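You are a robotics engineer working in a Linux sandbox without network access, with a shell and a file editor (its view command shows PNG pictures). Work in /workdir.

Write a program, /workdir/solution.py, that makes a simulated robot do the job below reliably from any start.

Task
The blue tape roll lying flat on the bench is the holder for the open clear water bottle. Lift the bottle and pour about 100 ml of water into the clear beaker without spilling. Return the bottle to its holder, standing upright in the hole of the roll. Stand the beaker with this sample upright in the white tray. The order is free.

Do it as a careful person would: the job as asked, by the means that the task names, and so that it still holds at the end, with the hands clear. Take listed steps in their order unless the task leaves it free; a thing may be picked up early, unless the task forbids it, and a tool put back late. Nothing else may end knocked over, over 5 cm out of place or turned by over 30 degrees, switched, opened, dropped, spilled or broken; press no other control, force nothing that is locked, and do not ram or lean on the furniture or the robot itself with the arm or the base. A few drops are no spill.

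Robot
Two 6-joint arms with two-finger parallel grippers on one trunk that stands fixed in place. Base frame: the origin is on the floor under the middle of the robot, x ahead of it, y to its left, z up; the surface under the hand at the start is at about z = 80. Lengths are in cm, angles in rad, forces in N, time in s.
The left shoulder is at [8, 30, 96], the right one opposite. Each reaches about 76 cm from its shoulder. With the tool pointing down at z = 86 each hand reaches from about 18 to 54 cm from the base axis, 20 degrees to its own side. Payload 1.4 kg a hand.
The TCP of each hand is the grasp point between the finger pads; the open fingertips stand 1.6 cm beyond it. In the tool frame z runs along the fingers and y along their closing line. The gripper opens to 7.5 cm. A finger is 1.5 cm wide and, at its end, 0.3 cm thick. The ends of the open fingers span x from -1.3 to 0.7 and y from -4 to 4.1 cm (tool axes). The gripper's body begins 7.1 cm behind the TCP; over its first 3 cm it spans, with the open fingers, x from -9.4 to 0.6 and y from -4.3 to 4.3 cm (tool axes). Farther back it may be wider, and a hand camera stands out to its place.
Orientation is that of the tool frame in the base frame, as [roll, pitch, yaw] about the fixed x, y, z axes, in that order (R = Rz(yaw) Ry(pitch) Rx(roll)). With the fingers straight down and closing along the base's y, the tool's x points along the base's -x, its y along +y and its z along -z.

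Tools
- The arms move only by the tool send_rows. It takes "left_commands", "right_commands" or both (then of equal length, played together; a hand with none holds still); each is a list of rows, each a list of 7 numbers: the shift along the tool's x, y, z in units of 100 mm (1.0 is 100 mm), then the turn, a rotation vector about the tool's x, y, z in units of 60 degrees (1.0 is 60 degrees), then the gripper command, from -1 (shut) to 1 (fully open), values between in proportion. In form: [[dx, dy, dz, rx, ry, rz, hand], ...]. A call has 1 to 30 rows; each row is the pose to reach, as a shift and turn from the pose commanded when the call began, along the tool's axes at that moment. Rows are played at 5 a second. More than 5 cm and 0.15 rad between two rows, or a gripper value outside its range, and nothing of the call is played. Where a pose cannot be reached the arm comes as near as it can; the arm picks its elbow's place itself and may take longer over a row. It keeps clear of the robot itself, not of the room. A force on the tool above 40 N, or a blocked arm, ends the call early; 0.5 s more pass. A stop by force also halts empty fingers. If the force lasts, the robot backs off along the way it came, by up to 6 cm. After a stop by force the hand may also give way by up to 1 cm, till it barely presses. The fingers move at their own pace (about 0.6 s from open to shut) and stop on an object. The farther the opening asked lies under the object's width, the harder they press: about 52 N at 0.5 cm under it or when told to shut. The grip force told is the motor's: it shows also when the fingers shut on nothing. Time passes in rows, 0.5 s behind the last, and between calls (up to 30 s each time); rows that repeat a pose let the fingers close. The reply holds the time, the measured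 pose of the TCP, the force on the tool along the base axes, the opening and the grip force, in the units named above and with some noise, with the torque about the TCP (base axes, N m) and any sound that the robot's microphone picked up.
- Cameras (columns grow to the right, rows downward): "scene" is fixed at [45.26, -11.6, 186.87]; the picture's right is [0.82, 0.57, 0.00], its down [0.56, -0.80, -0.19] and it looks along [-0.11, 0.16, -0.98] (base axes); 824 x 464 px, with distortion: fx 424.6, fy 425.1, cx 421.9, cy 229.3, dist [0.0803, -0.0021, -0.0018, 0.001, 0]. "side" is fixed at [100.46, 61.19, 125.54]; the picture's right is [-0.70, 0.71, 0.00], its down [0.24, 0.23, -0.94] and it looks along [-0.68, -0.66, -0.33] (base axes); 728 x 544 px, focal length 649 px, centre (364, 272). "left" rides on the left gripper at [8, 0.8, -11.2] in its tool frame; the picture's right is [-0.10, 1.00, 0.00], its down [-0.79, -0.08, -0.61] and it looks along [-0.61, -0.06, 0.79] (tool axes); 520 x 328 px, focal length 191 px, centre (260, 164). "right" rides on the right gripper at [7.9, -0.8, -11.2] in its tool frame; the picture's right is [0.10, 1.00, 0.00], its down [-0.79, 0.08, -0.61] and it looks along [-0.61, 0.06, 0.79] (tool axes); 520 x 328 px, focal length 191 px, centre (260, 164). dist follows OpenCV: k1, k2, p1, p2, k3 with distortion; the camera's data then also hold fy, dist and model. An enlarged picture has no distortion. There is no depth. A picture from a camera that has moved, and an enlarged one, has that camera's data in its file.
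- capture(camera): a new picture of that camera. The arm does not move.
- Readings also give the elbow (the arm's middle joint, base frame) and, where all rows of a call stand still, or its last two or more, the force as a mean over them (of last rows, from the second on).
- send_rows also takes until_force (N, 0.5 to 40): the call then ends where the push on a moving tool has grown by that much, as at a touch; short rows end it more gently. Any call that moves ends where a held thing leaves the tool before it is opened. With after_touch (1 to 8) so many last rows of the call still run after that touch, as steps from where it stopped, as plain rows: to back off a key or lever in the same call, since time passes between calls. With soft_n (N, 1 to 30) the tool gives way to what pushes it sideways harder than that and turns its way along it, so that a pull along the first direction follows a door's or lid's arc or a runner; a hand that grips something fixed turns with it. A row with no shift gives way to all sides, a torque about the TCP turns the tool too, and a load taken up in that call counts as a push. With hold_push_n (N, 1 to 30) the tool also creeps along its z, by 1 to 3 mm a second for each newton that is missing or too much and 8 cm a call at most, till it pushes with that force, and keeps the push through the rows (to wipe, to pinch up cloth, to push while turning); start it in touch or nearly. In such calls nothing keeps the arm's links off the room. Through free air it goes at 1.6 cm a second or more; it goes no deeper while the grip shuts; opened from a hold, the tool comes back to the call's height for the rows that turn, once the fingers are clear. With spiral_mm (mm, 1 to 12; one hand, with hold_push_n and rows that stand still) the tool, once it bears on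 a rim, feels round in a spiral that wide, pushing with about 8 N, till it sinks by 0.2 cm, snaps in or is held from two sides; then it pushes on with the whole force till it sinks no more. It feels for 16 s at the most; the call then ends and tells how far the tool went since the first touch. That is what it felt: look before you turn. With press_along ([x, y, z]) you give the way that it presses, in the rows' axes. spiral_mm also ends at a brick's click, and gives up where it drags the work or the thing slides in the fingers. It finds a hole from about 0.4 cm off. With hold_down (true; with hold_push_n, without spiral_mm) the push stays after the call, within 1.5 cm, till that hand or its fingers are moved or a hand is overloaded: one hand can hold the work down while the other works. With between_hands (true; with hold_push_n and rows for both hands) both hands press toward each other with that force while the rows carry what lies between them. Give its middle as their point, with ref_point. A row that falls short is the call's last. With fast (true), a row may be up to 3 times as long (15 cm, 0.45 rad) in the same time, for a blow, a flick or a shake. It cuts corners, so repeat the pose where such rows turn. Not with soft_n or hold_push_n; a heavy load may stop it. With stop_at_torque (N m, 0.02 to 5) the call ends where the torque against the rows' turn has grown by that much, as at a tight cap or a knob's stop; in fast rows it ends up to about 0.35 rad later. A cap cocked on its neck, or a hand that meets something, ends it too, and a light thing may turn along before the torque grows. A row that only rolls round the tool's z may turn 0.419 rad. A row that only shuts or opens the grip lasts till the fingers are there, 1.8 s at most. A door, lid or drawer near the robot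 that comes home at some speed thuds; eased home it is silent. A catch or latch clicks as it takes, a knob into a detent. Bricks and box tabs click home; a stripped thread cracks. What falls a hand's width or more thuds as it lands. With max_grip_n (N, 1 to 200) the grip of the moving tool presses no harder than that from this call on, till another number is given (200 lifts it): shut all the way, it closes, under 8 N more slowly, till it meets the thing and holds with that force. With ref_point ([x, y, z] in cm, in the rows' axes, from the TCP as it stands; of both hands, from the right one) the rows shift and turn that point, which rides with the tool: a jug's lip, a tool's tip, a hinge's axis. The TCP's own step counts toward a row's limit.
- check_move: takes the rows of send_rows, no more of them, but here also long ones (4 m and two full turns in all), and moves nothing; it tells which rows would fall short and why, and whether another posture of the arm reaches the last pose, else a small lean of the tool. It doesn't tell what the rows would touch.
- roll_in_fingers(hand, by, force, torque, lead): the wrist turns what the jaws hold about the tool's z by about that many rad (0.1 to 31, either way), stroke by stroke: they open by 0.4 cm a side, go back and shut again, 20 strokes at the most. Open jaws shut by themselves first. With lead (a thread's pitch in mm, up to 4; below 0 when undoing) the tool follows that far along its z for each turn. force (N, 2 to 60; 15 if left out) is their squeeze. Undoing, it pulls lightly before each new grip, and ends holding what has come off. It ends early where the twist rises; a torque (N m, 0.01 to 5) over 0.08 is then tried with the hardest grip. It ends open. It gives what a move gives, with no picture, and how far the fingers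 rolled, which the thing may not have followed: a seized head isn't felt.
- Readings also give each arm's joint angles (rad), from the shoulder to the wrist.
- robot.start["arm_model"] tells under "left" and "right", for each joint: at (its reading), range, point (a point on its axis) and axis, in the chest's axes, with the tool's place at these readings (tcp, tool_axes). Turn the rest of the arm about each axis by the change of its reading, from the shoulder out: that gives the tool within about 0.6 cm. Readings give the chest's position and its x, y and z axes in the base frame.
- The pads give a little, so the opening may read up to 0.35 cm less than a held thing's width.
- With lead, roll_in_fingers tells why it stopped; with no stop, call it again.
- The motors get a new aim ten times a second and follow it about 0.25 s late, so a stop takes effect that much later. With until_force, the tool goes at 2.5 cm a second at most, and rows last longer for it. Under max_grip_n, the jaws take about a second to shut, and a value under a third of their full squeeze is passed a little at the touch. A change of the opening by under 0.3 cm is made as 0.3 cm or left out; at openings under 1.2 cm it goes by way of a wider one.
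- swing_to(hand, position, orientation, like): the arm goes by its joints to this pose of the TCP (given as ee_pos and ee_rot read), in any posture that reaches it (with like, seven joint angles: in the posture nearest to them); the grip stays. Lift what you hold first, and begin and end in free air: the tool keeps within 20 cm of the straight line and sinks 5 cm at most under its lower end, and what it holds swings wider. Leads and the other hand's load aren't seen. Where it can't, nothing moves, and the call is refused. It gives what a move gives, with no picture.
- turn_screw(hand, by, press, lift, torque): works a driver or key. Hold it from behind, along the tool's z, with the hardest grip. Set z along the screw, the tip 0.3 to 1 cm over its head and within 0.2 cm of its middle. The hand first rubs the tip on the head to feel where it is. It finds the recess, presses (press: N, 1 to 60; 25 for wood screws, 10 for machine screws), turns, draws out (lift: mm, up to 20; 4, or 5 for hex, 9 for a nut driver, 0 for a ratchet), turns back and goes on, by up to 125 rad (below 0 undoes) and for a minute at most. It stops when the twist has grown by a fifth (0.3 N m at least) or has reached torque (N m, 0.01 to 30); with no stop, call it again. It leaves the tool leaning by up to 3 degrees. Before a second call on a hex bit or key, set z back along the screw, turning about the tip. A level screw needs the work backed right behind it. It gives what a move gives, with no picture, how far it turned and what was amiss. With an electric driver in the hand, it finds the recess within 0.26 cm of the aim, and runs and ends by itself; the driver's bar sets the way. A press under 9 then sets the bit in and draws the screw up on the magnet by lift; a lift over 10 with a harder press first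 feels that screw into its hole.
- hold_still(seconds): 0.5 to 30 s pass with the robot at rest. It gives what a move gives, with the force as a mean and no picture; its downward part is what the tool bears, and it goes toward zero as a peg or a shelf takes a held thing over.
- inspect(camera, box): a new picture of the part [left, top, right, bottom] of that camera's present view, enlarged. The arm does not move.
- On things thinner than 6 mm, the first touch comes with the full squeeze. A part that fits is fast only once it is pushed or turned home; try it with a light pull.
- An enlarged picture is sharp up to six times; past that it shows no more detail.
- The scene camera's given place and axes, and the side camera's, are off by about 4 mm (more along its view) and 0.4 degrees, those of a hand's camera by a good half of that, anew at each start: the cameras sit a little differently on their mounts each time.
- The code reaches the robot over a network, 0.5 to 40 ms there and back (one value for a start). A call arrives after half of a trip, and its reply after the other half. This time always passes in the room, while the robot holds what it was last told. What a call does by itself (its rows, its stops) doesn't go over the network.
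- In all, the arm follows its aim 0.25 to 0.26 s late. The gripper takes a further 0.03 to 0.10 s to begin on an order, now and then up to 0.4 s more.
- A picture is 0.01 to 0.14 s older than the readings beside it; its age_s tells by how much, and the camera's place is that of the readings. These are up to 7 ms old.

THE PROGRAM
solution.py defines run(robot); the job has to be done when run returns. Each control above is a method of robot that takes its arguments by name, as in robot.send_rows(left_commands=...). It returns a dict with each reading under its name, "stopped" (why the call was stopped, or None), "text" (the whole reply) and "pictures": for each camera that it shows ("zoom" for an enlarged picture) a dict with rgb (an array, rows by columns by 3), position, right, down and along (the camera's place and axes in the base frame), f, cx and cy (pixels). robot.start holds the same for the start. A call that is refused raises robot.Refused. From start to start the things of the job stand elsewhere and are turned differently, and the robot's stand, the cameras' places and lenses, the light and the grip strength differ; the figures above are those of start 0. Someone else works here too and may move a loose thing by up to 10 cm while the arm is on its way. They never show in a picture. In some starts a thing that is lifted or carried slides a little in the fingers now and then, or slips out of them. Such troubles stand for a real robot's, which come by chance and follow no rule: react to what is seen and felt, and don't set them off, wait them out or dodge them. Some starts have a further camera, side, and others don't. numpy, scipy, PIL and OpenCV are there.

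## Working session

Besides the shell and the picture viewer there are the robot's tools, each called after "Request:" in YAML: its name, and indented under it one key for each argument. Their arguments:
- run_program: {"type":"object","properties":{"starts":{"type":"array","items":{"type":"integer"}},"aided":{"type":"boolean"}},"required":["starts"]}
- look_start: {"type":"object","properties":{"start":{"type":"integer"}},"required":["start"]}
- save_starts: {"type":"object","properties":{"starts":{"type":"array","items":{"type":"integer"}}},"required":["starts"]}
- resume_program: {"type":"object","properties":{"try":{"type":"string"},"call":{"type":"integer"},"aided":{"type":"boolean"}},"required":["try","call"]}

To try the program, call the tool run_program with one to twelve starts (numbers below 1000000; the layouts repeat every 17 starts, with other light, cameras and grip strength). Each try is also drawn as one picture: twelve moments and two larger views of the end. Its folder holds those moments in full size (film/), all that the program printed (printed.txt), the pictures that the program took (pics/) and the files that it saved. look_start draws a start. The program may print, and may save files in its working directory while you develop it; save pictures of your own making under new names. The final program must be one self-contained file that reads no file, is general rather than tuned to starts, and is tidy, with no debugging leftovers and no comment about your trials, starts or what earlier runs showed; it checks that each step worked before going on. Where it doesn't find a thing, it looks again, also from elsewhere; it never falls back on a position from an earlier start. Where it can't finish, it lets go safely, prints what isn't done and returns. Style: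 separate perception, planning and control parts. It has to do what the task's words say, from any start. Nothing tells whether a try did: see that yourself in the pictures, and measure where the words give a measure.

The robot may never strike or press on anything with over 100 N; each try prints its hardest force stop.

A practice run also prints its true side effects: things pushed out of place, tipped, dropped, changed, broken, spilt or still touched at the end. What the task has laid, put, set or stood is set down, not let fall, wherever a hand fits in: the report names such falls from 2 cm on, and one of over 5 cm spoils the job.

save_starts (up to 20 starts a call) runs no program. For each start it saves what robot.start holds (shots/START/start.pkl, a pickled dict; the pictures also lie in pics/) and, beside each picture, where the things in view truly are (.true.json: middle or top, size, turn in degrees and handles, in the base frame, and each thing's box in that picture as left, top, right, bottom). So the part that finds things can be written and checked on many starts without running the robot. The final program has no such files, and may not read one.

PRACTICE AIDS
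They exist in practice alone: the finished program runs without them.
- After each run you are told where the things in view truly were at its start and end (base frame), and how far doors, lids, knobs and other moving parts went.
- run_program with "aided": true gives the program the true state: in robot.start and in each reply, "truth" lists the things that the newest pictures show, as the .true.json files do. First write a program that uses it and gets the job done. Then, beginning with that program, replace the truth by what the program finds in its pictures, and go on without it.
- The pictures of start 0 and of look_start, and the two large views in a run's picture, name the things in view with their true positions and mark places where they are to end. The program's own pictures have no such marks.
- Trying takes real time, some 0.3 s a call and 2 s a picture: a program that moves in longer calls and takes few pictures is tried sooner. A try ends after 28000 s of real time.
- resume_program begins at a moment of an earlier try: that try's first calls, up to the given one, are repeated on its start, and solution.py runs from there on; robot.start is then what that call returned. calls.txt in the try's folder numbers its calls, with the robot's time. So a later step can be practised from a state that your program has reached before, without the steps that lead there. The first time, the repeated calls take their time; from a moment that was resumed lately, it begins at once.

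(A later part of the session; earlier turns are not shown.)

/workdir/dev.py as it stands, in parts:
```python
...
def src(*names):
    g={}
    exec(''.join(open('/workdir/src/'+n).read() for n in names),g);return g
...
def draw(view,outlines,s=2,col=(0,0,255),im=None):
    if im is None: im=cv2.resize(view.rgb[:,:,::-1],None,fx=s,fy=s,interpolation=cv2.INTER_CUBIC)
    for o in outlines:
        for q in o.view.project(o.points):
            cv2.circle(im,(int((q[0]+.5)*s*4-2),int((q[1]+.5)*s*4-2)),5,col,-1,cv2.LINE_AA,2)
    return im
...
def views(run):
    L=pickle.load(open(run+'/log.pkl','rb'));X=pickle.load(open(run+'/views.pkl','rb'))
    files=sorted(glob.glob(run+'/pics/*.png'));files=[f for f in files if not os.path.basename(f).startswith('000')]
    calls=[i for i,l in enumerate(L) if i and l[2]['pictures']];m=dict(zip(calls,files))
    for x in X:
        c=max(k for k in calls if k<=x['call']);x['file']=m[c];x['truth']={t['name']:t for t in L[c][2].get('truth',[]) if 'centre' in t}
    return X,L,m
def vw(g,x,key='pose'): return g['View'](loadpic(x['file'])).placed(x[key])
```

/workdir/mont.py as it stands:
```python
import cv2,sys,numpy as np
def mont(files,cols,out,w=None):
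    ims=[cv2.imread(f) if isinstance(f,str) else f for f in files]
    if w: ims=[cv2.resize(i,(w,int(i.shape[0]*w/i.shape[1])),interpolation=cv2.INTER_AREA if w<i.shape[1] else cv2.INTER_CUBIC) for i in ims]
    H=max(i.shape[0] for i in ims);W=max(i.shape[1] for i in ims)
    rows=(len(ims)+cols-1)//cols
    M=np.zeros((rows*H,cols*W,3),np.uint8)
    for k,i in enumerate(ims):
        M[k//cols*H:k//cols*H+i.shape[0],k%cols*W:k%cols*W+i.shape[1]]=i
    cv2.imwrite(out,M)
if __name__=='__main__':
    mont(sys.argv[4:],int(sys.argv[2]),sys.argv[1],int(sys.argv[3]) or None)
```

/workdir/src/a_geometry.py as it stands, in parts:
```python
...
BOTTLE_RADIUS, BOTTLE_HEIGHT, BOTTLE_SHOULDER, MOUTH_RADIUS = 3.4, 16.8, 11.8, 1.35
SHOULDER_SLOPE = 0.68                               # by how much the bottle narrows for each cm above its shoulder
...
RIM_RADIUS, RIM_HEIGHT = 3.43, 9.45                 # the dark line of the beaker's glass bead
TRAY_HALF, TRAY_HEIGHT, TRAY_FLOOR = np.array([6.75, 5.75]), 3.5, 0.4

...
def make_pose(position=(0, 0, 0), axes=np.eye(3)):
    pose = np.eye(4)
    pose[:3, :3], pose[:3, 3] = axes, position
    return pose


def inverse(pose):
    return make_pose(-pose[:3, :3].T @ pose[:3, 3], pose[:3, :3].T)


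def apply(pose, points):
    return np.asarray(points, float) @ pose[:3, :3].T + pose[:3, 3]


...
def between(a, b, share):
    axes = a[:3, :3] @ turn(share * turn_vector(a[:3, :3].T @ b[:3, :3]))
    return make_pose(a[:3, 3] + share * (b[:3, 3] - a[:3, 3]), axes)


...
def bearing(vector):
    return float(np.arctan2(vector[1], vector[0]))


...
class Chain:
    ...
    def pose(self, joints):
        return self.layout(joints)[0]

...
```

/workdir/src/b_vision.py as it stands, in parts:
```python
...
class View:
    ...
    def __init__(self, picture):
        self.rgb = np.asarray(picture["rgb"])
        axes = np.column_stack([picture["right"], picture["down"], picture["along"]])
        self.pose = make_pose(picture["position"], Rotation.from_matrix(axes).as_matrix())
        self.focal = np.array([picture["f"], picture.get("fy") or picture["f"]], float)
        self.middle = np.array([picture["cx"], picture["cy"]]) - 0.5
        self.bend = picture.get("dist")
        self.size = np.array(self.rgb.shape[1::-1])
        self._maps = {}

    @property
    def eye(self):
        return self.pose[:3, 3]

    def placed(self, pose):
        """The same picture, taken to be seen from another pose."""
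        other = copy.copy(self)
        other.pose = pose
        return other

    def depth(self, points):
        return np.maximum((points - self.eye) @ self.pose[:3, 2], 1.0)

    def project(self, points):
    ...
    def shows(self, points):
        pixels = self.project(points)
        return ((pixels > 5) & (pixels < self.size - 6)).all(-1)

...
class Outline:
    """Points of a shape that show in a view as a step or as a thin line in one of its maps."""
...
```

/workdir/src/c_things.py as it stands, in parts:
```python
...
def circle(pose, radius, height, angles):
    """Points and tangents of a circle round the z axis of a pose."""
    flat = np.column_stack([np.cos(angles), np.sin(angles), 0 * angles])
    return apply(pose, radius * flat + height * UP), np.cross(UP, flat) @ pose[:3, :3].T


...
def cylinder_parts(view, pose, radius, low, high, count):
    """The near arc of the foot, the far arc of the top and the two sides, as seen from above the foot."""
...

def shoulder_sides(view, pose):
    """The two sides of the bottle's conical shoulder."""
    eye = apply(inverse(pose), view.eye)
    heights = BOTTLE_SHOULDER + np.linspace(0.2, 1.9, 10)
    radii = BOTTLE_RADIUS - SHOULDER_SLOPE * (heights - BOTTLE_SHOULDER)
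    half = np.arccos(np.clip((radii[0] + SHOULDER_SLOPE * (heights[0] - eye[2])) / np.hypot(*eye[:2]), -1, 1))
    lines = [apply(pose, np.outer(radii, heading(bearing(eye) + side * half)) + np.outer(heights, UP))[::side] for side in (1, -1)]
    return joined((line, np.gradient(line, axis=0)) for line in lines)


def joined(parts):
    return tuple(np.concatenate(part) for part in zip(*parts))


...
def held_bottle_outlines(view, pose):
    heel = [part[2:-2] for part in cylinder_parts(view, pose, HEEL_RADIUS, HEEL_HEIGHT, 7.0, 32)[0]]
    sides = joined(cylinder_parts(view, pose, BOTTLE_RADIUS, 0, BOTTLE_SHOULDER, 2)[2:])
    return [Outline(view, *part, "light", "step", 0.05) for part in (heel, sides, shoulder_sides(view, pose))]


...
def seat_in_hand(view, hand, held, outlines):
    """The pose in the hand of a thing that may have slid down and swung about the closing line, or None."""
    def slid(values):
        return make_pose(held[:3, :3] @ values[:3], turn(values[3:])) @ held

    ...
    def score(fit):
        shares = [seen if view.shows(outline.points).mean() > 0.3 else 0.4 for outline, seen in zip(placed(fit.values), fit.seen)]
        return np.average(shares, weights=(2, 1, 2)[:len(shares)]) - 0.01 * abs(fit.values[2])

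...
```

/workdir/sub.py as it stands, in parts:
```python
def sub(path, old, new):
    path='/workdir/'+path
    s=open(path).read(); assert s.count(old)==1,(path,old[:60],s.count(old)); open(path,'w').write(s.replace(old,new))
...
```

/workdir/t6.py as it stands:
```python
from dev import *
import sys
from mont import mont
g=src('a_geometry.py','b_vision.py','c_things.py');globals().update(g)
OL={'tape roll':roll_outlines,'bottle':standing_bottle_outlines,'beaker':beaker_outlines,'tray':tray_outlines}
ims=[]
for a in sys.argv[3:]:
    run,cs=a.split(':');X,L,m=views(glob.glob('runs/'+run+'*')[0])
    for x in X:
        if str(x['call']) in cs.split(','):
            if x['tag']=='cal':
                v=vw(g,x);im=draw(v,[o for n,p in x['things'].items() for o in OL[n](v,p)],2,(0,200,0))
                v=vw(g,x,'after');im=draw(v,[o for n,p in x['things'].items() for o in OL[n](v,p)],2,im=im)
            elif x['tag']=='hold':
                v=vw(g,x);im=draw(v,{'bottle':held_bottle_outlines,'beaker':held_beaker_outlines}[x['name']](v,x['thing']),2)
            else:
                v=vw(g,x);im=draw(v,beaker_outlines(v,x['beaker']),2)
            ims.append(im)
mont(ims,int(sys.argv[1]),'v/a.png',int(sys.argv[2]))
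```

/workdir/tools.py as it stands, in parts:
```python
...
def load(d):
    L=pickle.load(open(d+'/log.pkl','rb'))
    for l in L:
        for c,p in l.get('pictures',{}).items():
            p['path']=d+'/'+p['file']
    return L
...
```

```bash
cd /workdir && time python3 t15.py bottle runs/016_start1 runs/016_start2
```

```text
016_start1 31 [-0.06  0.06  0.13] +0.5 | [-0.1   0.05  1.61] +1.1 || [0.64 0.9  0.2 ] tilt 0.5/0 dz +0.21
016_start1 33 [ 0.03  0.01 -0.13] -0.3 | [ 0.03  0.01 -0.12] -0.4 || [1.   0.91 0.25] tilt 0.1/0 dz +0.12
016_start1 35 [ 0.03 -0.    0.02] -0.2 | [ 0.02 -0.    0.02] -0.2 || [0.75 0.86 0.2 ] tilt 0.1/0 dz +0.06
016_start1 77 [-0.01  0.02  0.02] -0.1 | [-0.01  0.02  0.03] -0.2 || [0.89 0.9  0.2 ] tilt 0.2/0 dz -0.02
016_start1 81 [-0.04  0.01 -2.04] +0.2 | [ 0.01  0.   -0.  ] -0.2 || [0.83 0.8  0.45] tilt 0.3/0 dz -2.24
016_start2 33 [ 0.08 -0.06 -0.06] +0.4 | [-0.07 -0.05  1.36] +2.1 || [0.54 0.87 0.35] tilt 0.5/0 dz +0.10
016_start2 35 [ 0.03 -0.02 -2.02] +0.1 | [ 0.08  0.01 -0.09] -0.9 || [0.95 0.84 0.35] tilt 0.6/0 dz -1.92
016_start2 73 [ 0.1  -0.05 -0.06] -0.1 | [ 0.07 -0.04 -0.05] +0.1 || [0.86 0.84 0.3 ] tilt 0.7/0 dz +0.06
016_start2 75 [ 0.03 -0.   -0.08] -0.0 | [ 0.02 -0.   -0.07] +0.0 || [0.93 0.91 0.3 ] tilt 0.5/1 dz -0.09
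016_start2 77 [ 0.05 -0.01  0.02] -0.3 | [ 0.03 -0.    0.03] -0.2 || [0.82 0.81 0.3 ] tilt 0.2/1 dz +0.02
016_start2 112 [-0.05  0.01  0.  ] +0.0 | [-0.03  0.    0.01] -0.1 || [0.86 0.83 0.3 ] tilt 0.5/0 dz -0.03
016_start2 115 [ 0.02  0.01 -0.02] -0.2 | [ 0.02  0.01 -0.01] -0.2 || [0.89 0.86 0.3 ] tilt 0.2/0 dz -0.09
real	0m3.322s
user	0m3.392s
sys	0m0.084s
```

```bash
cd /workdir && cat dev.py mont.py && python3 t6.py 2 1500 016_start1:77,81 016_start2:33,35
```

```text
import pickle,json,glob,os,cv2,numpy as np
np.set_printoptions(precision=2,suppress=True,linewidth=200)
def src(*names):
    g={}
    exec(''.join(open('/workdir/src/'+n).read() for n in names),g);return g
def loadpic(path):
    p=json.load(open(path[:-4]+'.json'));p['rgb']=cv2.imread(path)[:,:,::-1].copy();return p
def draw(view,outlines,s=2,col=(0,0,255),im=None):
    if im is None: im=cv2.resize(view.rgb[:,:,::-1],None,fx=s,fy=s,interpolation=cv2.INTER_CUBIC)
    for o in outlines:
        for q in o.view.project(o.points):
            cv2.circle(im,(int((q[0]+.5)*s*4-2),int((q[1]+.5)*s*4-2)),5,col,-1,cv2.LINE_AA,2)
    return im
def shot_truth(s):
    out={}
    for f in sorted(glob.glob(f'/workdir/shots/{s}/pics/*.true.json')):
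        T=json.load(open(f));T=T if isinstance(T,list) else T.get('things',T)
        for t in T:
            if 'centre' in t: out[{'weighing tray':'tray','lab beaker':'beaker','rinse water bottle':'bottle','masking tape':'roll'}.get(t['name'],t['name'])]=t
    return out
def views(run):
    L=pickle.load(open(run+'/log.pkl','rb'));X=pickle.load(open(run+'/views.pkl','rb'))
    files=sorted(glob.glob(run+'/pics/*.png'));files=[f for f in files if not os.path.basename(f).startswith('000')]
    calls=[i for i,l in enumerate(L) if i and l[2]['pictures']];m=dict(zip(calls,files))
    for x in X:
        c=max(k for k in calls if k<=x['call']);x['file']=m[c];x['truth']={t['name']:t for t in L[c][2].get('truth',[]) if 'centre' in t}
    return X,L,m
def vw(g,x,key='pose'): return g['View'](loadpic(x['file'])).placed(x[key])
import cv2,sys,numpy as np
def mont(files,cols,out,w=None):
    ims=[cv2.imread(f) if isinstance(f,str) else f for f in files]
    if w: ims=[cv2.resize(i,(w,int(i.shape[0]*w/i.shape[1])),interpolation=cv2.INTER_AREA if w<i.shape[1] else cv2.INTER_CUBIC) for i in ims]
    H=max(i.shape[0] for i in ims);W=max(i.shape[1] for i in ims)
    rows=(len(ims)+cols-1)//cols
    M=np.zeros((rows*H,cols*W,3),np.uint8)
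    for k,i in enumerate(ims):
        M[k//cols*H:k//cols*H+i.shape[0],k%cols*W:k%cols*W+i.shape[1]]=i
    cv2.imwrite(out,M)
if __name__=='__main__':
    mont(sys.argv[4:],int(sys.argv[2]),sys.argv[1],int(sys.argv[3]) or None)
```

View /workdir/v/a.png

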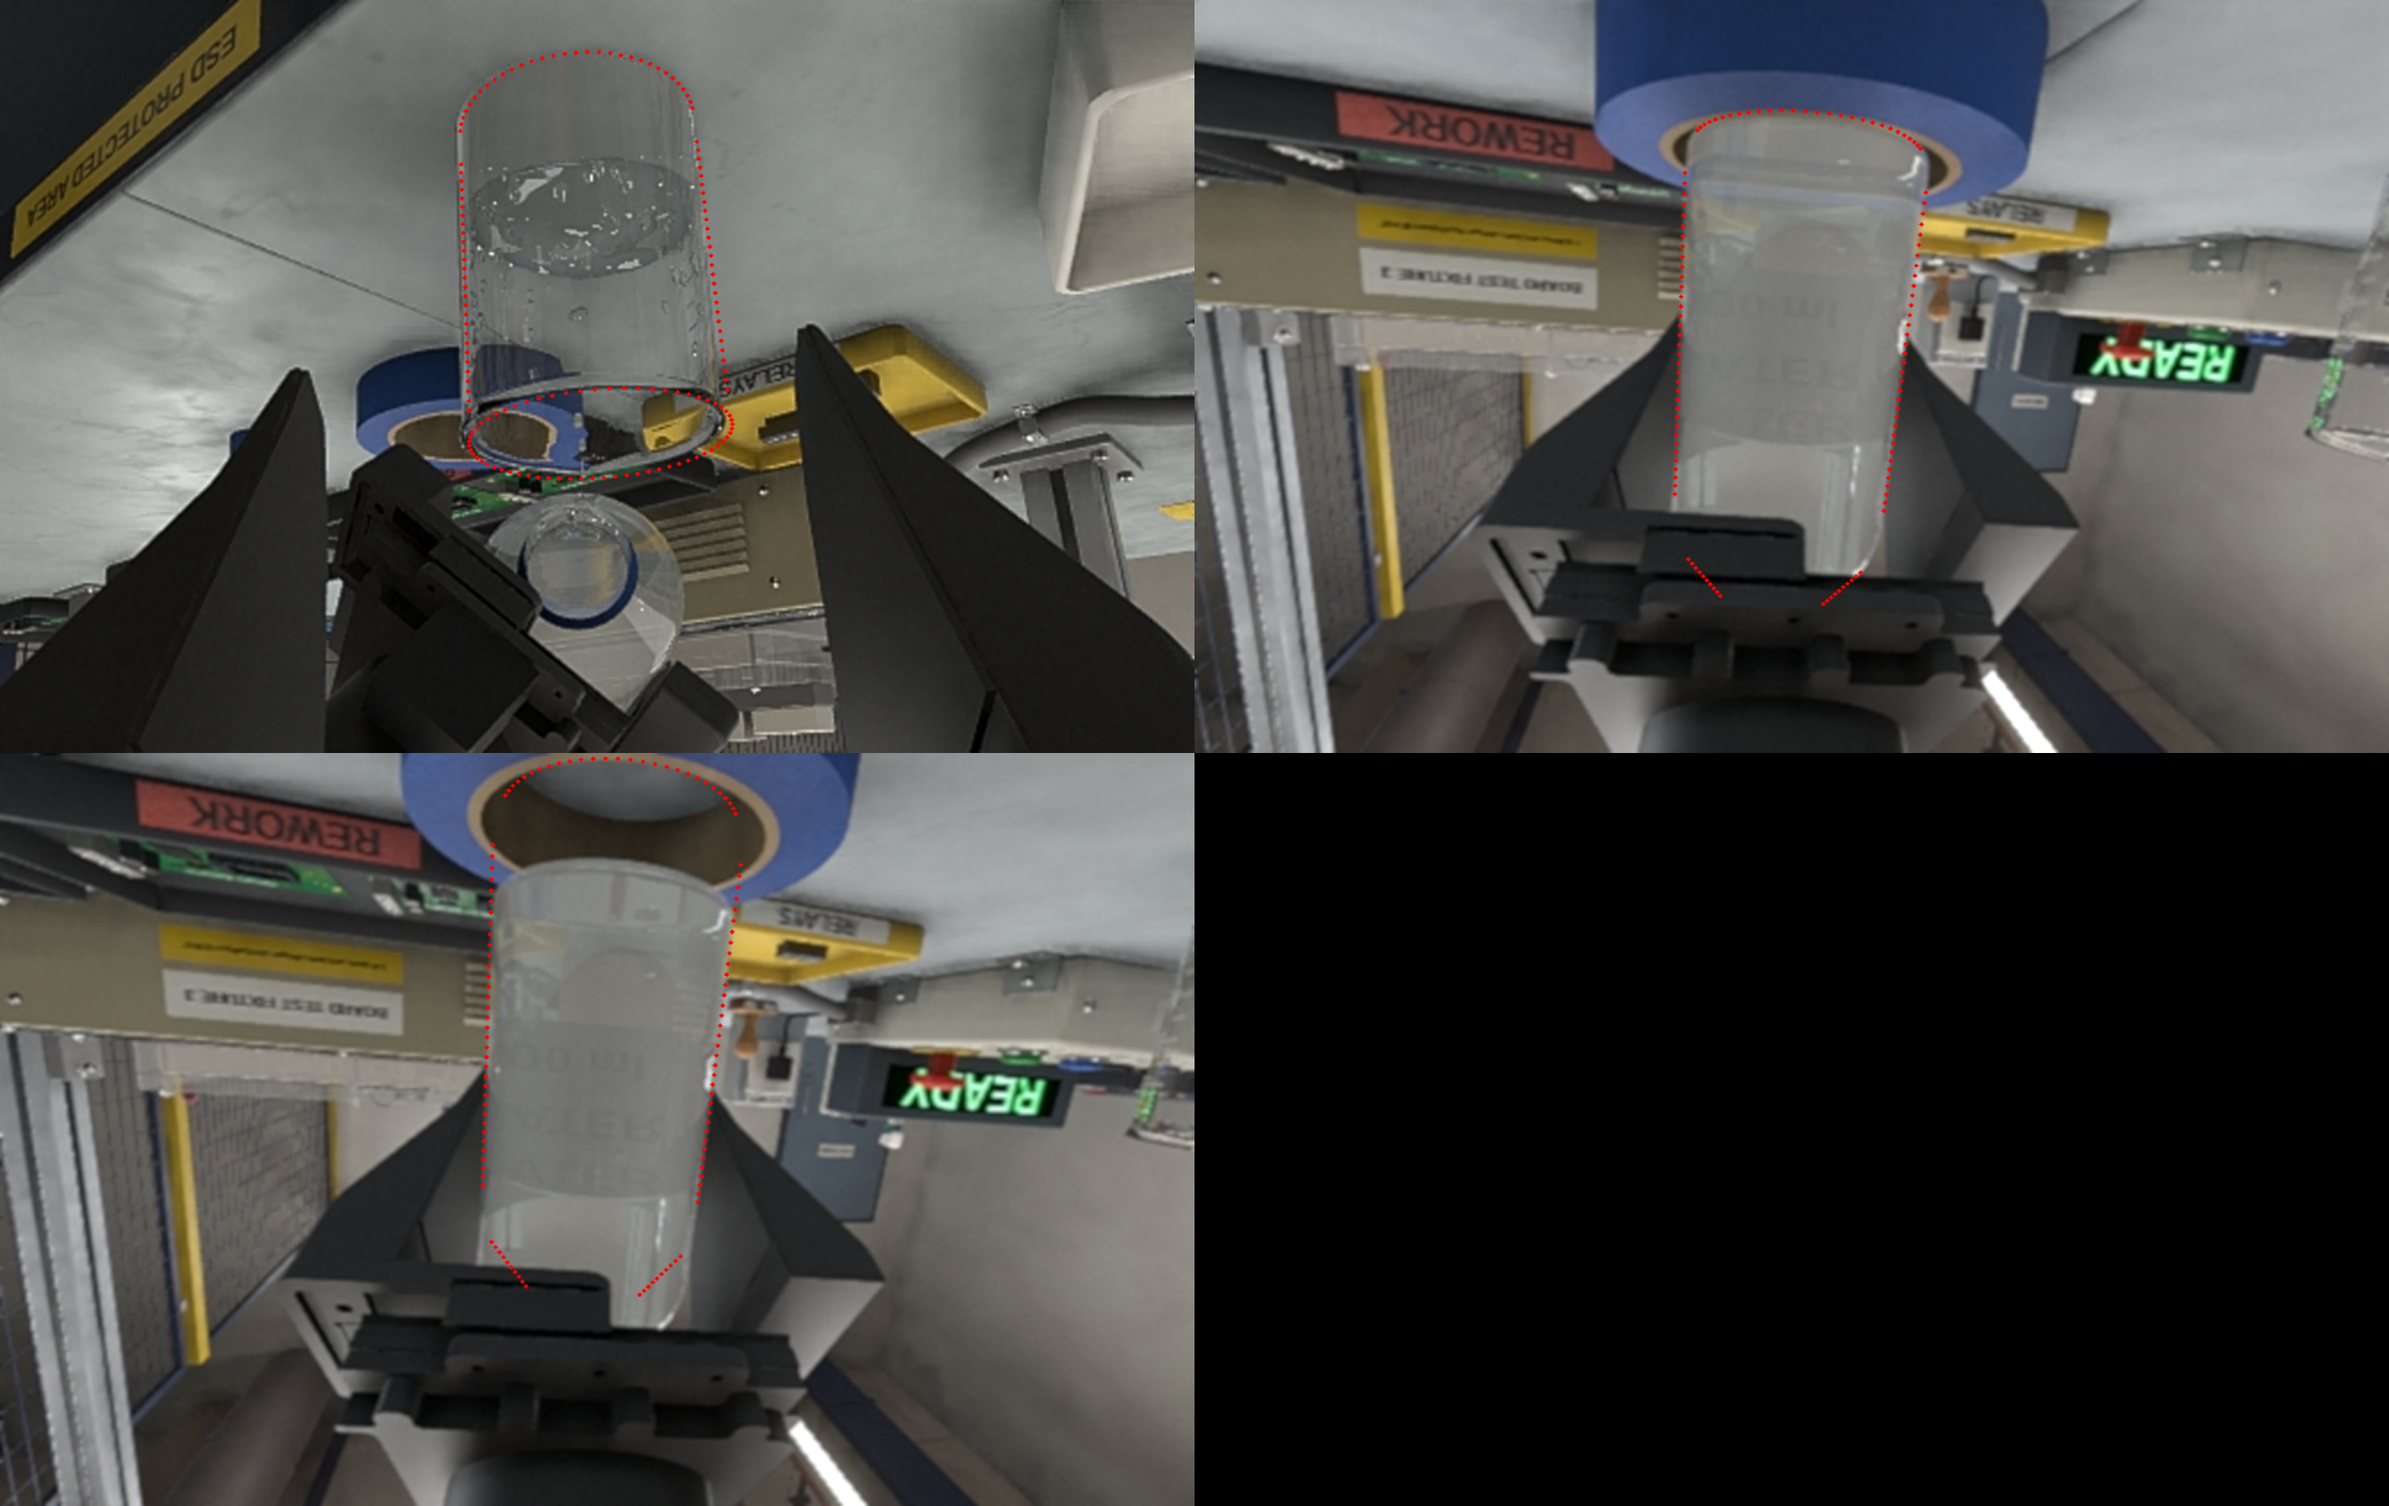

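```bash
cd /workdir && cat sub.py && cp -r src src_016 && python3 - <<'E'
from sub import *
between('src/c_things.py','def shoulder_sides','def joined','''def upper_sides(view, pose):
    """The two sides of the bottle's upper wall and conical shoulder."""
    eye = apply(inverse(pose), view.eye)
    heights = BOTTLE_SHOULDER + np.linspace(-1.9, 2.5, 23)
    slopes = SHOULDER_SLOPE * (heights > BOTTLE_SHOULDER)
    radii = BOTTLE_RADIUS - slopes * (heights - BOTTLE_SHOULDER)
    half = np.arccos(np.clip((radii + slopes * (heights - eye[2])) / np.hypot(*eye[:2]), -1, 1))
    lines = [circle(pose, radii[:, None], heights[:, None], bearing(eye) + side * half)[0][::side] for side in (1, -1)]
    return joined((line, np.gradient(line, axis=0)) for line in lines)


''')
sub('src/c_things.py','''    sides = joined(cylinder_parts(view, pose, BOTTLE_RADIUS, 0, BOTTLE_SHOULDER, 2)[2:])
    return [Outline(view, *part, "light", "step", 0.05) for part in (heel, sides, shoulder_sides(view, pose))]''','''    sides = joined(cylinder_parts(view, pose, BOTTLE_RADIUS, 0, BOTTLE_SHOULDER - 1, 2)[2:])
    return [Outline(view, *part, "light", "step", 0.05) for part in (heel, sides, upper_sides(view, pose))]''')
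sub('src/b_vision.py','''    def depth(self, points):''','''    def cut_at(self, point):
        """The part of the picture above the row in which a point shows."""
        other = copy.copy(self)
        other.rgb, other._maps = self.rgb[:max(int(self.project(point)[1]), 30)], {}
        return other

    def depth(self, points):''')
sub('src/b_vision.py','''        self.size = np.array(self.rgb.shape[1::-1])
''','')
sub('src/b_vision.py','''    def placed(self, pose):''','''    @property
    def size(self):
        return np.array(self.rgb.shape[1::-1])

    def placed(self, pose):''')
sub('src/c_things.py','''    def slid(values):
        return make_pose(held''','''    view = view.cut_at(apply(hand, PALM_EDGE))

    def slid(values):
        return make_pose(held''')
sub('src/a_geometry.py','''TRAY_HALF,''','''PALM_EDGE = (0.6, 0.0, -6.0)                        # in the tool's frame: the gripper hides what lies past it
TRAY_HALF,''')
E
cat > t20.py <<'E'
from dev import *
import sys
from mont import mont
g=src('a_geometry.py','b_vision.py','c_things.py');globals().update(g)
ims=[]
for a in sys.argv[3:]:
    run,cs=a.split(':');X,L,m=views(glob.glob('runs/'+run)[0])
    for x in X:
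        if x['tag']=='hold' and str(x['call']) in cs.split(','):
            v=vw(g,x);held=inverse(x['hand'])@x['before'];ol={'bottle':held_bottle_outlines,'beaker':held_beaker_outlines}[x['name']]
            h=seat_in_hand(v,x['hand'],held,ol);h=held if h is None else h
            im=draw(v,ol(v,x['hand']@h),2);r=int(2*v.project(apply(x['hand'],PALM_EDGE))[1]);cv2.line(im,(0,r),(im.shape[1],r),(0,255,0),1)
            ims.append(im)
mont(ims,int(sys.argv[1]),'v/a.png',int(sys.argv[2]))
E
python3 t20.py 3 640 016_start1:81 016_start2:33,35 016_start0:32,110 016_start5:31,33; python3 t15.py bottle runs/016_start*
```

```text
def sub(path, old, new):
    path='/workdir/'+path
    s=open(path).read(); assert s.count(old)==1,(path,old[:60],s.count(old)); open(path,'w').write(s.replace(old,new))
def between(path, a, b, new):
    path='/workdir/'+path
    s=open(path).read(); assert s.count(a)==1,(a,s.count(a)); i=s.index(a); j=s.index(b,i+1) if b else len(s); open(path,'w').write(s[:i]+new+s[j:])
016_start0 32 [-0.67  0.11 -3.33] -0.7 | None || [0.   0.51 0.83] tilt 3.8/0 dz +0.22
016_start0 69 [-0.04  0.22 -1.51] +0.6 | [-0.02  0.24  0.77] +0.6 || [0.14 0.77 0.95] tilt 1.3/1 dz -1.40
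016_start0 71 [-0.08 -0.01 -1.95] +0.8 | [-0.03  0.   -0.72] +0.4 || [0.89 0.83 0.83] tilt 1.4/1 dz -1.68
016_start0 73 [-0.    0.01 -0.82] +0.4 | [-0.05  0.01 -1.04] +0.8 || [0.46 0.81 1.06] tilt 0.2/0 dz -0.68
016_start0 110 [ 0.09  0.03 -0.99] -0.7 | [ 0.07  0.03 -0.98] -0.6 || [0.86 0.86 0.94] tilt 0.9/1 dz -0.03
016_start0 114 [ 0.03  0.01 -0.04] -0.2 | [ 0.02  0.01 -0.03] -0.2 || [0.93 0.89 0.88] tilt 0.5/1 dz -0.17
016_start1 31 [-0.01  0.07 -0.61] -0.1 | [-0.01  0.06 -0.6 ] -0.1 || [0.43 0.94 0.91] tilt 0.1/0 dz -0.54
016_start1 33 [ 0.03  0.02 -1.93] -0.5 | [ 0.04  0.01 -0.12] -0.6 || [0.67 0.78 0.91] tilt 0.0/0 dz -1.68
016_start1 35 [ 0.02  0.   -0.62] -0.2 | [ 0.01  0.01 -1.1 ] -0.2 || [0.46 0.94 0.88] tilt 0.1/0 dz -0.58
016_start1 77 [-0.03  0.02 -0.67] +0.1 | [-0.02  0.02 -0.67] -0.0 || [0.57 0.88 0.81] tilt 0.2/0 dz -0.71
016_start1 81 [-0.02  0.01 -1.98] +0.1 | [ 0.01 -0.01 -0.01] -0.1 || [0.75 0.83 0.92] tilt 0.2/0 dz -2.18
016_start15 35 [ 0.03 -0.27 -1.01] -0.2 | [-0.   -0.25 -1.  ] -0.1 || [0.39 0.88 1.05] tilt 0.8/0 dz -0.83
016_start15 37 [ 0.18  0.01 -0.39] -1.6 | [ 0.16  0.01 -0.38] -1.4 || [1.   0.86 1.11] tilt 2.0/2 dz +0.13
016_start15 39 [0.03 0.   0.01] -0.1 | [0.02 0.   0.02] -0.0 || [0.86 0.78 1.11] tilt 2.2/2 dz +0.16
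016_start15 84 [ 0.59  0.01 -0.38] -0.7 | [0.49 0.03 0.12] +0.1 || [0.39 0.84 0.89] tilt 1.1/1 dz -0.46
016_start15 90 [ 0.04  0.   -0.05] -0.0 | [ 0.02  0.01 -0.05] +0.1 || [0.96 0.86 0.94] tilt 0.7/1 dz -0.18
016_start17 33 [ 0.16 -0.02 -1.19] -0.1 | [ 0.04 -0.03  2.07] +0.9 || [0.04 0.8  1.05] tilt 0.7/1 dz -1.00
016_start17 35 [ 0.09 -0.02 -1.86] -0.4 | [ 0.08 -0.01 -0.78] -0.7 || [0.95 0.81 0.91] tilt 0.4/1 dz -1.47
016_start17 37 [-0.01  0.   -1.03] +0.3 | [-0.02  0.   -1.02] +0.4 || [0.54 0.81 1.06] tilt 0.3/0 dz -0.86
016_start17 74 [-0.01  0.   -0.54] +0.1 | [-0.05  0.01 -1.02] +0.4 || [0.61 0.83 1.04] tilt 0.0/1 dz -0.50
016_start17 79 [-0.06 -0.01 -1.91] +0.6 | [ 0.    0.   -0.02] +0.1 || [0.69 0.81 0.87] tilt 1.0/1 dz -2.08
016_start2 33 [ 0.1  -0.05 -0.83] -0.0 | [ 0.08 -0.05 -0.83] +0.1 || [0.43 0.83 1.06] tilt 0.2/0 dz -0.67
016_start2 35 [ 0.03 -0.   -2.01] -0.1 | [ 0.08  0.01 -0.92] -0.6 || [0.95 0.8  0.92] tilt 0.4/0 dz -1.91
016_start2 73 [ 0.1  -0.05 -0.95] -0.1 | [ 0.08 -0.04 -0.94] +0.1 || [0.43 0.78 1.06] tilt 0.6/0 dz -0.83
016_start2 75 [ 0.12 -0.03 -1.64] -0.5 | [ 0.04 -0.   -0.49] -0.2 || [0.71 0.78 0.91] tilt 0.2/1 dz -1.65
016_start2 77 [-0.02  0.01 -0.97] +0.2 | [-0.02  0.01 -0.96] +0.1 || [0.54 0.81 1.  ] tilt 0.3/1 dz -0.97
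016_start2 112 [-0.03  0.   -0.71] -0.0 | [-0.03  0.01 -0.71] -0.1 || [0.54 0.77 1.  ] tilt 0.6/0 dz -0.75
016_start2 115 [-0.02  0.   -2.16] +0.2 | [ 0.02  0.02 -0.  ] -0.3 || [0.73 0.73 0.73] tilt 0.3/0 dz -2.23
016_start4 33 [-0.    0.26 -1.13] -0.2 | [-0.01  0.25 -1.13] -0.2 || [0.39 0.89 1.11] tilt 0.1/0 dz -1.20
016_start4 35 [-0.02  0.01 -1.09] +0.3 | [-0.02  0.01 -1.08] +0.3 || [0.39 0.86 1.12] tilt 0.1/0 dz -1.09
016_start4 37 [-0.01 -0.   -0.86] +0.1 | [-0.02  0.   -0.89] +0.2 || [0.54 0.83 1.12] tilt 0.6/0 dz -0.86
016_start4 76 [ 0.55 -0.04 -1.38] -3.5 | [ 0.36 -0.01 -0.74] -2.6 || [0.54 0.75 0.89] tilt 3.8/5 dz -0.89
016_start4 80 [ 0.09 -0.   -0.05] -0.4 | [ 0.07 -0.   -0.04] -0.4 || [1.   0.91 0.91] tilt 0.7/0 dz -0.14
016_start5 44 [ 0.15  0.22 -0.35] -0.2 | [0.09 0.21 1.79] +0.4 || [0.29 0.91 1.17] tilt 0.3/1 dz -0.25
016_start5 46 [ 0.01 -0.01 -1.57] +0.1 | [ 0.05 -0.01 -0.51] -0.4 || [0.81 0.78 0.84] tilt 1.1/1 dz -1.71
016_start5 48 [ 0.01  0.02 -0.55] -0.1 | [ 0.02  0.01 -1.04] -0.1 || [0.54 0.86 1.06] tilt 0.3/0 dz -0.52
016_start5 85 [-0.07  0.01 -1.28] +0.5 | [-0.01  0.01 -0.72] -0.0 || [0.61 0.81 0.95] tilt 0.5/0 dz -1.35
016_start5 89 [-0.01  0.01 -0.01] +0.1 | [-0.02  0.01 -0.01] +0.1 || [0.89 0.86 0.98] tilt 0.2/1 dz -0.15
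016_start7 31 [ 0.06 -0.08 -1.62] -0.1 | [ 0.07 -0.08  0.49] -0.3 || [0.11 0.8  1.05] tilt 0.1/0 dz -1.56
016_start7 33 [-0.02 -0.01 -1.48] +0.3 | [-0.02 -0.   -0.37] +0.3 || [0.71 0.83 0.87] tilt 0.2/1 dz -1.66
016_start7 35 [-0.04  0.   -0.98] +0.5 | [-0.05  0.   -0.97] +0.5 || [0.46 0.84 1.11] tilt 0.2/1 dz -0.90
016_start7 74 [-0.07  0.01 -1.  ] -0.0 | [-0.05  0.01 -0.83] -0.2 || [0.57 0.86 0.83] tilt 0.4/1 dz -0.62
016_start7 80 [-0.05  0.   -1.74] +0.1 | [-0.02  0.   -0.01] +0.1 || [0.75 0.81 0.75] tilt 0.6/1 dz -1.84
```

View /workdir/v/a.png

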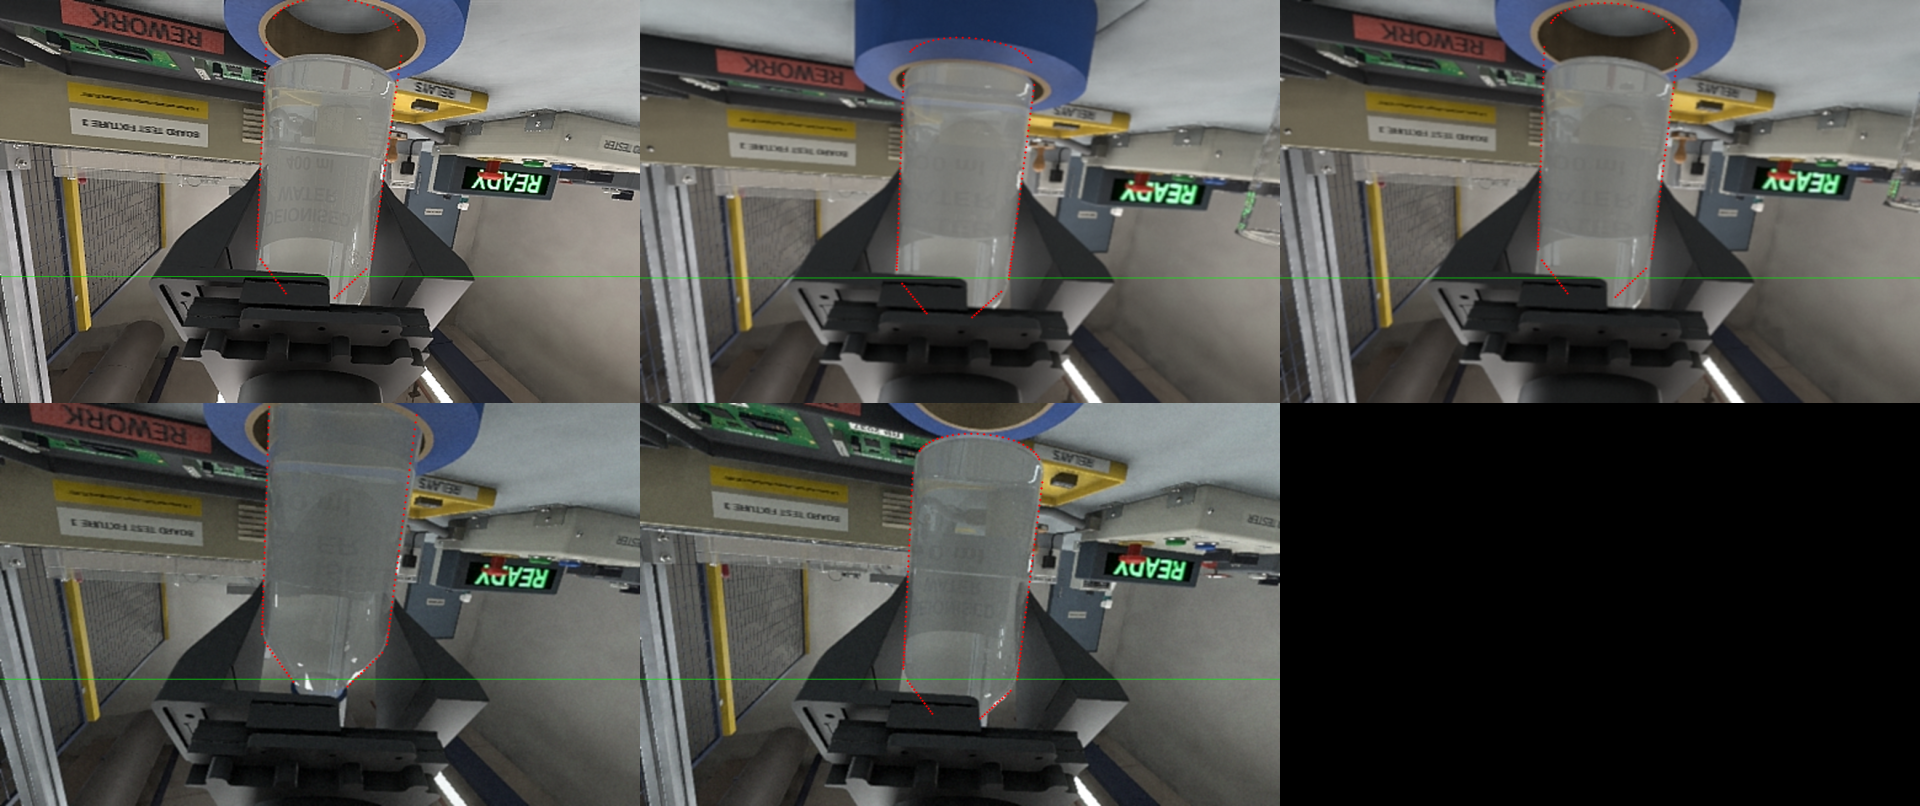

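```bash
cd /workdir && rm -r src && cp -r src_016 src && python3 - <<'E'
from sub import *
between('src/c_things.py','def shoulder_sides','def joined','''def upper_sides(view, pose):
    """The bottle's sides just short of where the gripper hides them: its shoulder shows there once it slides down."""
    eye = apply(inverse(pose), view.eye)
    heights = np.linspace(0, BOTTLE_HEIGHT, 30)
    sights = apply(pose, np.outer(heights, UP)) - view.eye
    top = np.interp(PALM_ANGLE, np.arctan2(sights @ view.pose[:3, 1], sights @ view.pose[:3, 2]), heights)
    heights = top - np.linspace(2.2, 0.1, 15)
    slopes = SHOULDER_SLOPE * (heights > BOTTLE_SHOULDER)
    radii = np.maximum(BOTTLE_RADIUS - slopes * (heights - BOTTLE_SHOULDER), MOUTH_RADIUS)
    half = np.arccos(np.clip((radii + slopes * (heights - eye[2])) / np.hypot(*eye[:2]), -1, 1))
    lines = [circle(pose, radii[:, None], heights[:, None], bearing(eye) + side * half)[0][::side] for side in (1, -1)]
    return joined((line, np.gradient(line, axis=0)) for line in lines)


''')
sub('src/c_things.py','''    sides = joined(cylinder_parts(view, pose, BOTTLE_RADIUS, 0, BOTTLE_SHOULDER, 2)[2:])
    return [Outline(view, *part, "light", "step", 0.05) for part in (heel, sides, shoulder_sides(view, pose))]''','''    sides = joined(cylinder_parts(view, pose, BOTTLE_RADIUS, 0, BOTTLE_SHOULDER, 2)[2:])
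    return [Outline(view, *part, "light", "step", 0.05) for part in (heel, sides, upper_sides(view, pose))]''')
sub('src/c_things.py','weights=(2, 1, 2)','weights=(2, 1, 4)')
sub('src/a_geometry.py','''UP = np''','''PALM_ANGLE = 0.41                                   # how far down a hand's picture the gripper's body begins

UP = np''')
E
sed -i 's/;r=int(2\*v.project.*$//' t20.py
python3 t20.py 3 640 016_start1:81 016_start2:33,35 016_start0:32,110 016_start5:44; python3 t15.py bottle runs/016_start*; python3 -c "
import json,glob
for f in sorted(glob.glob('/workdir/runs/016_start1/pics/*zoom*.json'))[12:18]: print(json.load(open(f)))"
```

```text
016_start0 32 [-0.03 -0.04 -3.13] -2.4 | [-0.06  0.04  0.3 ] -1.6 || [0.   0.43 0.73] tilt 5.6/0 dz +0.42
016_start0 69 [0.02 0.25 0.12] +0.0 | [0.01 0.22 0.11] +0.3 || [0.5  0.87 0.63] tilt 0.7/1 dz +0.23
016_start0 71 [ 0.05  0.01 -0.13] -0.7 | [ 0.05  0.01 -0.12] -0.7 || [0.93 0.93 0.6 ] tilt 0.3/1 dz +0.14
016_start0 73 [ 0.03 -0.    0.02] -0.2 | [ 0.02 -0.    0.02] -0.2 || [0.82 0.87 0.57] tilt 0.8/0 dz +0.16
016_start0 110 [ 0.13  0.02 -0.98] -1.2 | [ 0.09  0.03 -0.96] -1.2 || [0.82 0.81 0.73] tilt 1.4/1 dz -0.03
016_start0 114 [ 0.01  0.01 -0.02] -0.2 | [ 0.    0.01 -0.02] -0.2 || [0.93 0.91 0.63] tilt 0.4/1 dz -0.15
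016_start1 31 [-0.07  0.06  0.12] +0.6 | None || [0.68 0.91 0.23] tilt 0.6/0 dz +0.20
016_start1 33 [ 0.04  0.   -0.13] -0.5 | [ 0.04  0.01 -0.12] -0.5 || [1.   0.91 0.3 ] tilt 0.1/0 dz +0.12
016_start1 35 [ 0.04 -0.01  0.02] -0.4 | [ 0.03 -0.    0.02] -0.3 || [0.75 0.86 0.33] tilt 0.3/0 dz +0.06
016_start1 77 [-0.02  0.01  0.01] +0.0 | [-0.02  0.01  0.01] -0.0 || [0.89 0.9  0.3 ] tilt 0.1/0 dz -0.03
016_start1 81 [ 0.01 -0.   -0.01] -0.1 | [ 0.01 -0.   -0.01] -0.1 || [1.   0.93 0.27] tilt 0.1/0 dz -0.21
016_start15 35 [ 0.04 -0.28 -0.06] -0.5 | [-0.02 -0.25 -0.04] -0.0 || [0.68 0.9  0.53] tilt 1.1/0 dz +0.12
016_start15 37 [ 0.19  0.01 -0.39] -1.7 | [ 0.17  0.01 -0.38] -1.6 || [1.   0.9  0.47] tilt 2.2/2 dz +0.14
016_start15 39 [0.02 0.   0.02] -0.0 | [0.01 0.   0.02] -0.0 || [0.82 0.89 0.47] tilt 2.1/2 dz +0.17
016_start15 84 [0.62 0.01 0.1 ] -0.7 | [0.53 0.02 3.59] -3.7 || [0.68 0.81 0.43] tilt 1.2/1 dz +0.01
016_start15 90 [ 0.06 -0.01 -0.05] -0.2 | [ 0.03 -0.   -0.04] -0.0 || [0.96 0.83 0.47] tilt 0.5/1 dz -0.18
016_start17 33 [ 0.08 -0.03  0.2 ] +0.5 | [ 0.05 -0.02  0.85] +0.7 || [0.5  0.9  0.43] tilt 1.3/1 dz +0.39
016_start17 35 [ 0.14 -0.01 -0.18] -1.4 | [ 0.11 -0.   -0.18] -1.3 || [0.93 0.91 0.53] tilt 0.6/1 dz +0.21
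016_start17 37 [ 0.01 -0.    0.02] -0.1 | [ 0.01 -0.    0.02] -0.1 || [0.82 0.83 0.53] tilt 0.6/0 dz +0.19
016_start17 74 [-0.02  0.01  0.  ] +0.0 | [-0.02  0.01  0.  ] +0.0 || [0.86 0.83 0.63] tilt 0.1/1 dz +0.05
016_start17 79 [ 0.03 -0.01 -0.01] -0.3 | [ 0.02 -0.01 -0.01] -0.2 || [0.96 0.89 0.6 ] tilt 0.2/1 dz -0.19
016_start2 33 [ 0.09 -0.06 -0.06] +0.2 | None || [0.5  0.87 0.37] tilt 0.4/0 dz +0.10
016_start2 35 [ 0.1  0.  -0.1] -0.9 | [ 0.09  0.01 -0.09] -1.0 || [0.89 0.93 0.43] tilt 0.8/0 dz +0.00
016_start2 73 [ 0.1  -0.05 -0.05] -0.3 | [ 0.07 -0.04 -0.05] -0.1 || [0.86 0.86 0.47] tilt 0.8/0 dz +0.06
016_start2 75 [ 0.06 -0.01 -0.07] -0.3 | [ 0.05 -0.01 -0.07] -0.4 || [0.93 0.91 0.37] tilt 0.3/1 dz -0.08
016_start2 77 [ 0.08 -0.01  0.03] -0.6 | [ 0.06 -0.    0.04] -0.6 || [0.82 0.81 0.4 ] tilt 0.5/1 dz +0.02
016_start2 112 [-0.03  0.    0.  ] -0.1 | [-0.03  0.    0.  ] -0.1 || [0.89 0.83 0.43] tilt 0.6/0 dz -0.04
016_start2 115 [ 0.03  0.01 -0.01] -0.3 | [ 0.02  0.01 -0.01] -0.3 || [0.89 0.86 0.4 ] tilt 0.3/0 dz -0.09
016_start4 33 [-0.01  0.26  0.04] -0.5 | [-0.03  0.25  0.04] -0.4 || [1.   0.93 0.63] tilt 0.4/0 dz -0.02
016_start4 35 [0.07 0.02 0.  ] -0.6 | [0.06 0.02 0.  ] -0.6 || [0.93 0.91 0.57] tilt 0.8/0 dz +0.00
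016_start4 37 [0.06 0.01 0.02] -0.5 | [0.04 0.01 0.03] -0.5 || [0.71 0.86 0.63] tilt 1.3/0 dz +0.02
016_start4 76 [ 0.52 -0.03 -0.49] -4.0 | [ 0.42 -0.02 -0.47] -3.3 || [0.89 0.84 0.6 ] tilt 4.3/5 dz +0.00
016_start4 80 [ 0.09  0.   -0.04] -0.5 | [ 0.07  0.   -0.04] -0.4 || [1.   0.86 0.63] tilt 0.8/0 dz -0.14
016_start5 44 [ 0.15  0.22 -0.22] -0.4 | None || [0.43 0.9  0.4 ] tilt 0.1/1 dz -0.12
016_start5 46 [ 0.1  -0.01  0.13] -1.0 | [ 0.08 -0.01  0.14] -1.0 || [0.89 0.91 0.37] tilt 0.3/1 dz -0.01
016_start5 48 [0.01 0.01 0.03] -0.3 | [0.01 0.01 0.04] -0.4 || [0.86 0.84 0.4 ] tilt 0.5/0 dz +0.06
016_start5 85 [0.03 0.   0.  ] -0.4 | [0.02 0.   0.01] -0.4 || [0.82 0.9  0.47] tilt 0.5/0 dz -0.07
016_start5 89 [-0.02  0.01 -0.01] +0.1 | [-0.02  0.01 -0.01] +0.0 || [0.89 0.9  0.47] tilt 0.2/1 dz -0.15
016_start7 31 [ 0.09 -0.08 -0.21] -0.6 | None || [0.43 0.89 0.4 ] tilt 0.4/0 dz -0.15
016_start7 33 [ 0.05 -0.01  0.26] -0.4 | [ 0.04 -0.01  0.27] -0.3 || [0.93 0.9  0.5 ] tilt 0.6/1 dz +0.08
016_start7 35 [0.02 0.   0.01] -0.2 | [0.01 0.   0.01] -0.1 || [0.82 0.9  0.57] tilt 0.7/1 dz +0.10
016_start7 74 [-0.06  0.01 -0.44] -0.4 | [-0.06  0.02 -0.44] -0.4 || [0.82 0.87 0.43] tilt 0.3/1 dz -0.07
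016_start7 80 [ 0.01 -0.   -0.01] -0.3 | [ 0.01  0.   -0.01] -0.3 || [0.93 0.87 0.53] tilt 0.2/1 dz -0.10
{'position': [37.28, -24.24, 85.58], 'right': [-0.2587, 0.9616, -0.0919], 'down': [-0.1764, 0.0465, 0.9832], 'along': [0.9497, 0.2705, 0.1576], 'f': 607.4, 'cx': 255.2, 'cy': 487.2, 'age_s': 0.036}
{'position': [46.18, -25.79, 219.56], 'right': [0.9631, 0.2692, 0.0], 'down': [0.2622, -0.9378, -0.2278], 'along': [-0.0613, 0.2194, -0.9737], 'f': 4165.7, 'cx': -33.2, 'cy': -619.9, 'age_s': 0.089}
{'position': [40.01, -23.81, 83.37], 'right': [-0.2571, 0.9621, -0.091], 'down': [-0.1688, 0.0481, 0.9845], 'along': [0.9515, 0.2685, 0.15], 'f': 661.2, 'cx': 260.0, 'cy': 430.9, 'age_s': 0.025}
{'position': [42.07, -23.39, 83.27], 'right': [-0.2552, 0.9626, -0.0919], 'down': [-0.1845, 0.0447, 0.9818], 'along': [0.9491, 0.2676, 0.1662], 'f': 593.9, 'cx': 252.2, 'cy': 433.3, 'age_s': 0.034}
{'position': [46.18, -25.79, 219.56], 'right': [0.9631, 0.2692, 0.0], 'down': [0.2622, -0.9378, -0.2278], 'along': [-0.0613, 0.2194, -0.9737], 'f': 4165.7, 'cx': -33.2, 'cy': -619.9, 'age_s': 0.081}
{'position': [46.16, -22.62, 85.39], 'right': [-0.2563, 0.9617, -0.0969], 'down': [-0.1798, 0.051, 0.9824], 'along': [0.9497, 0.2693, 0.1598], 'f': 190.7, 'cx': 260.0, 'cy': 164.0, 'age_s': 0.04}
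```

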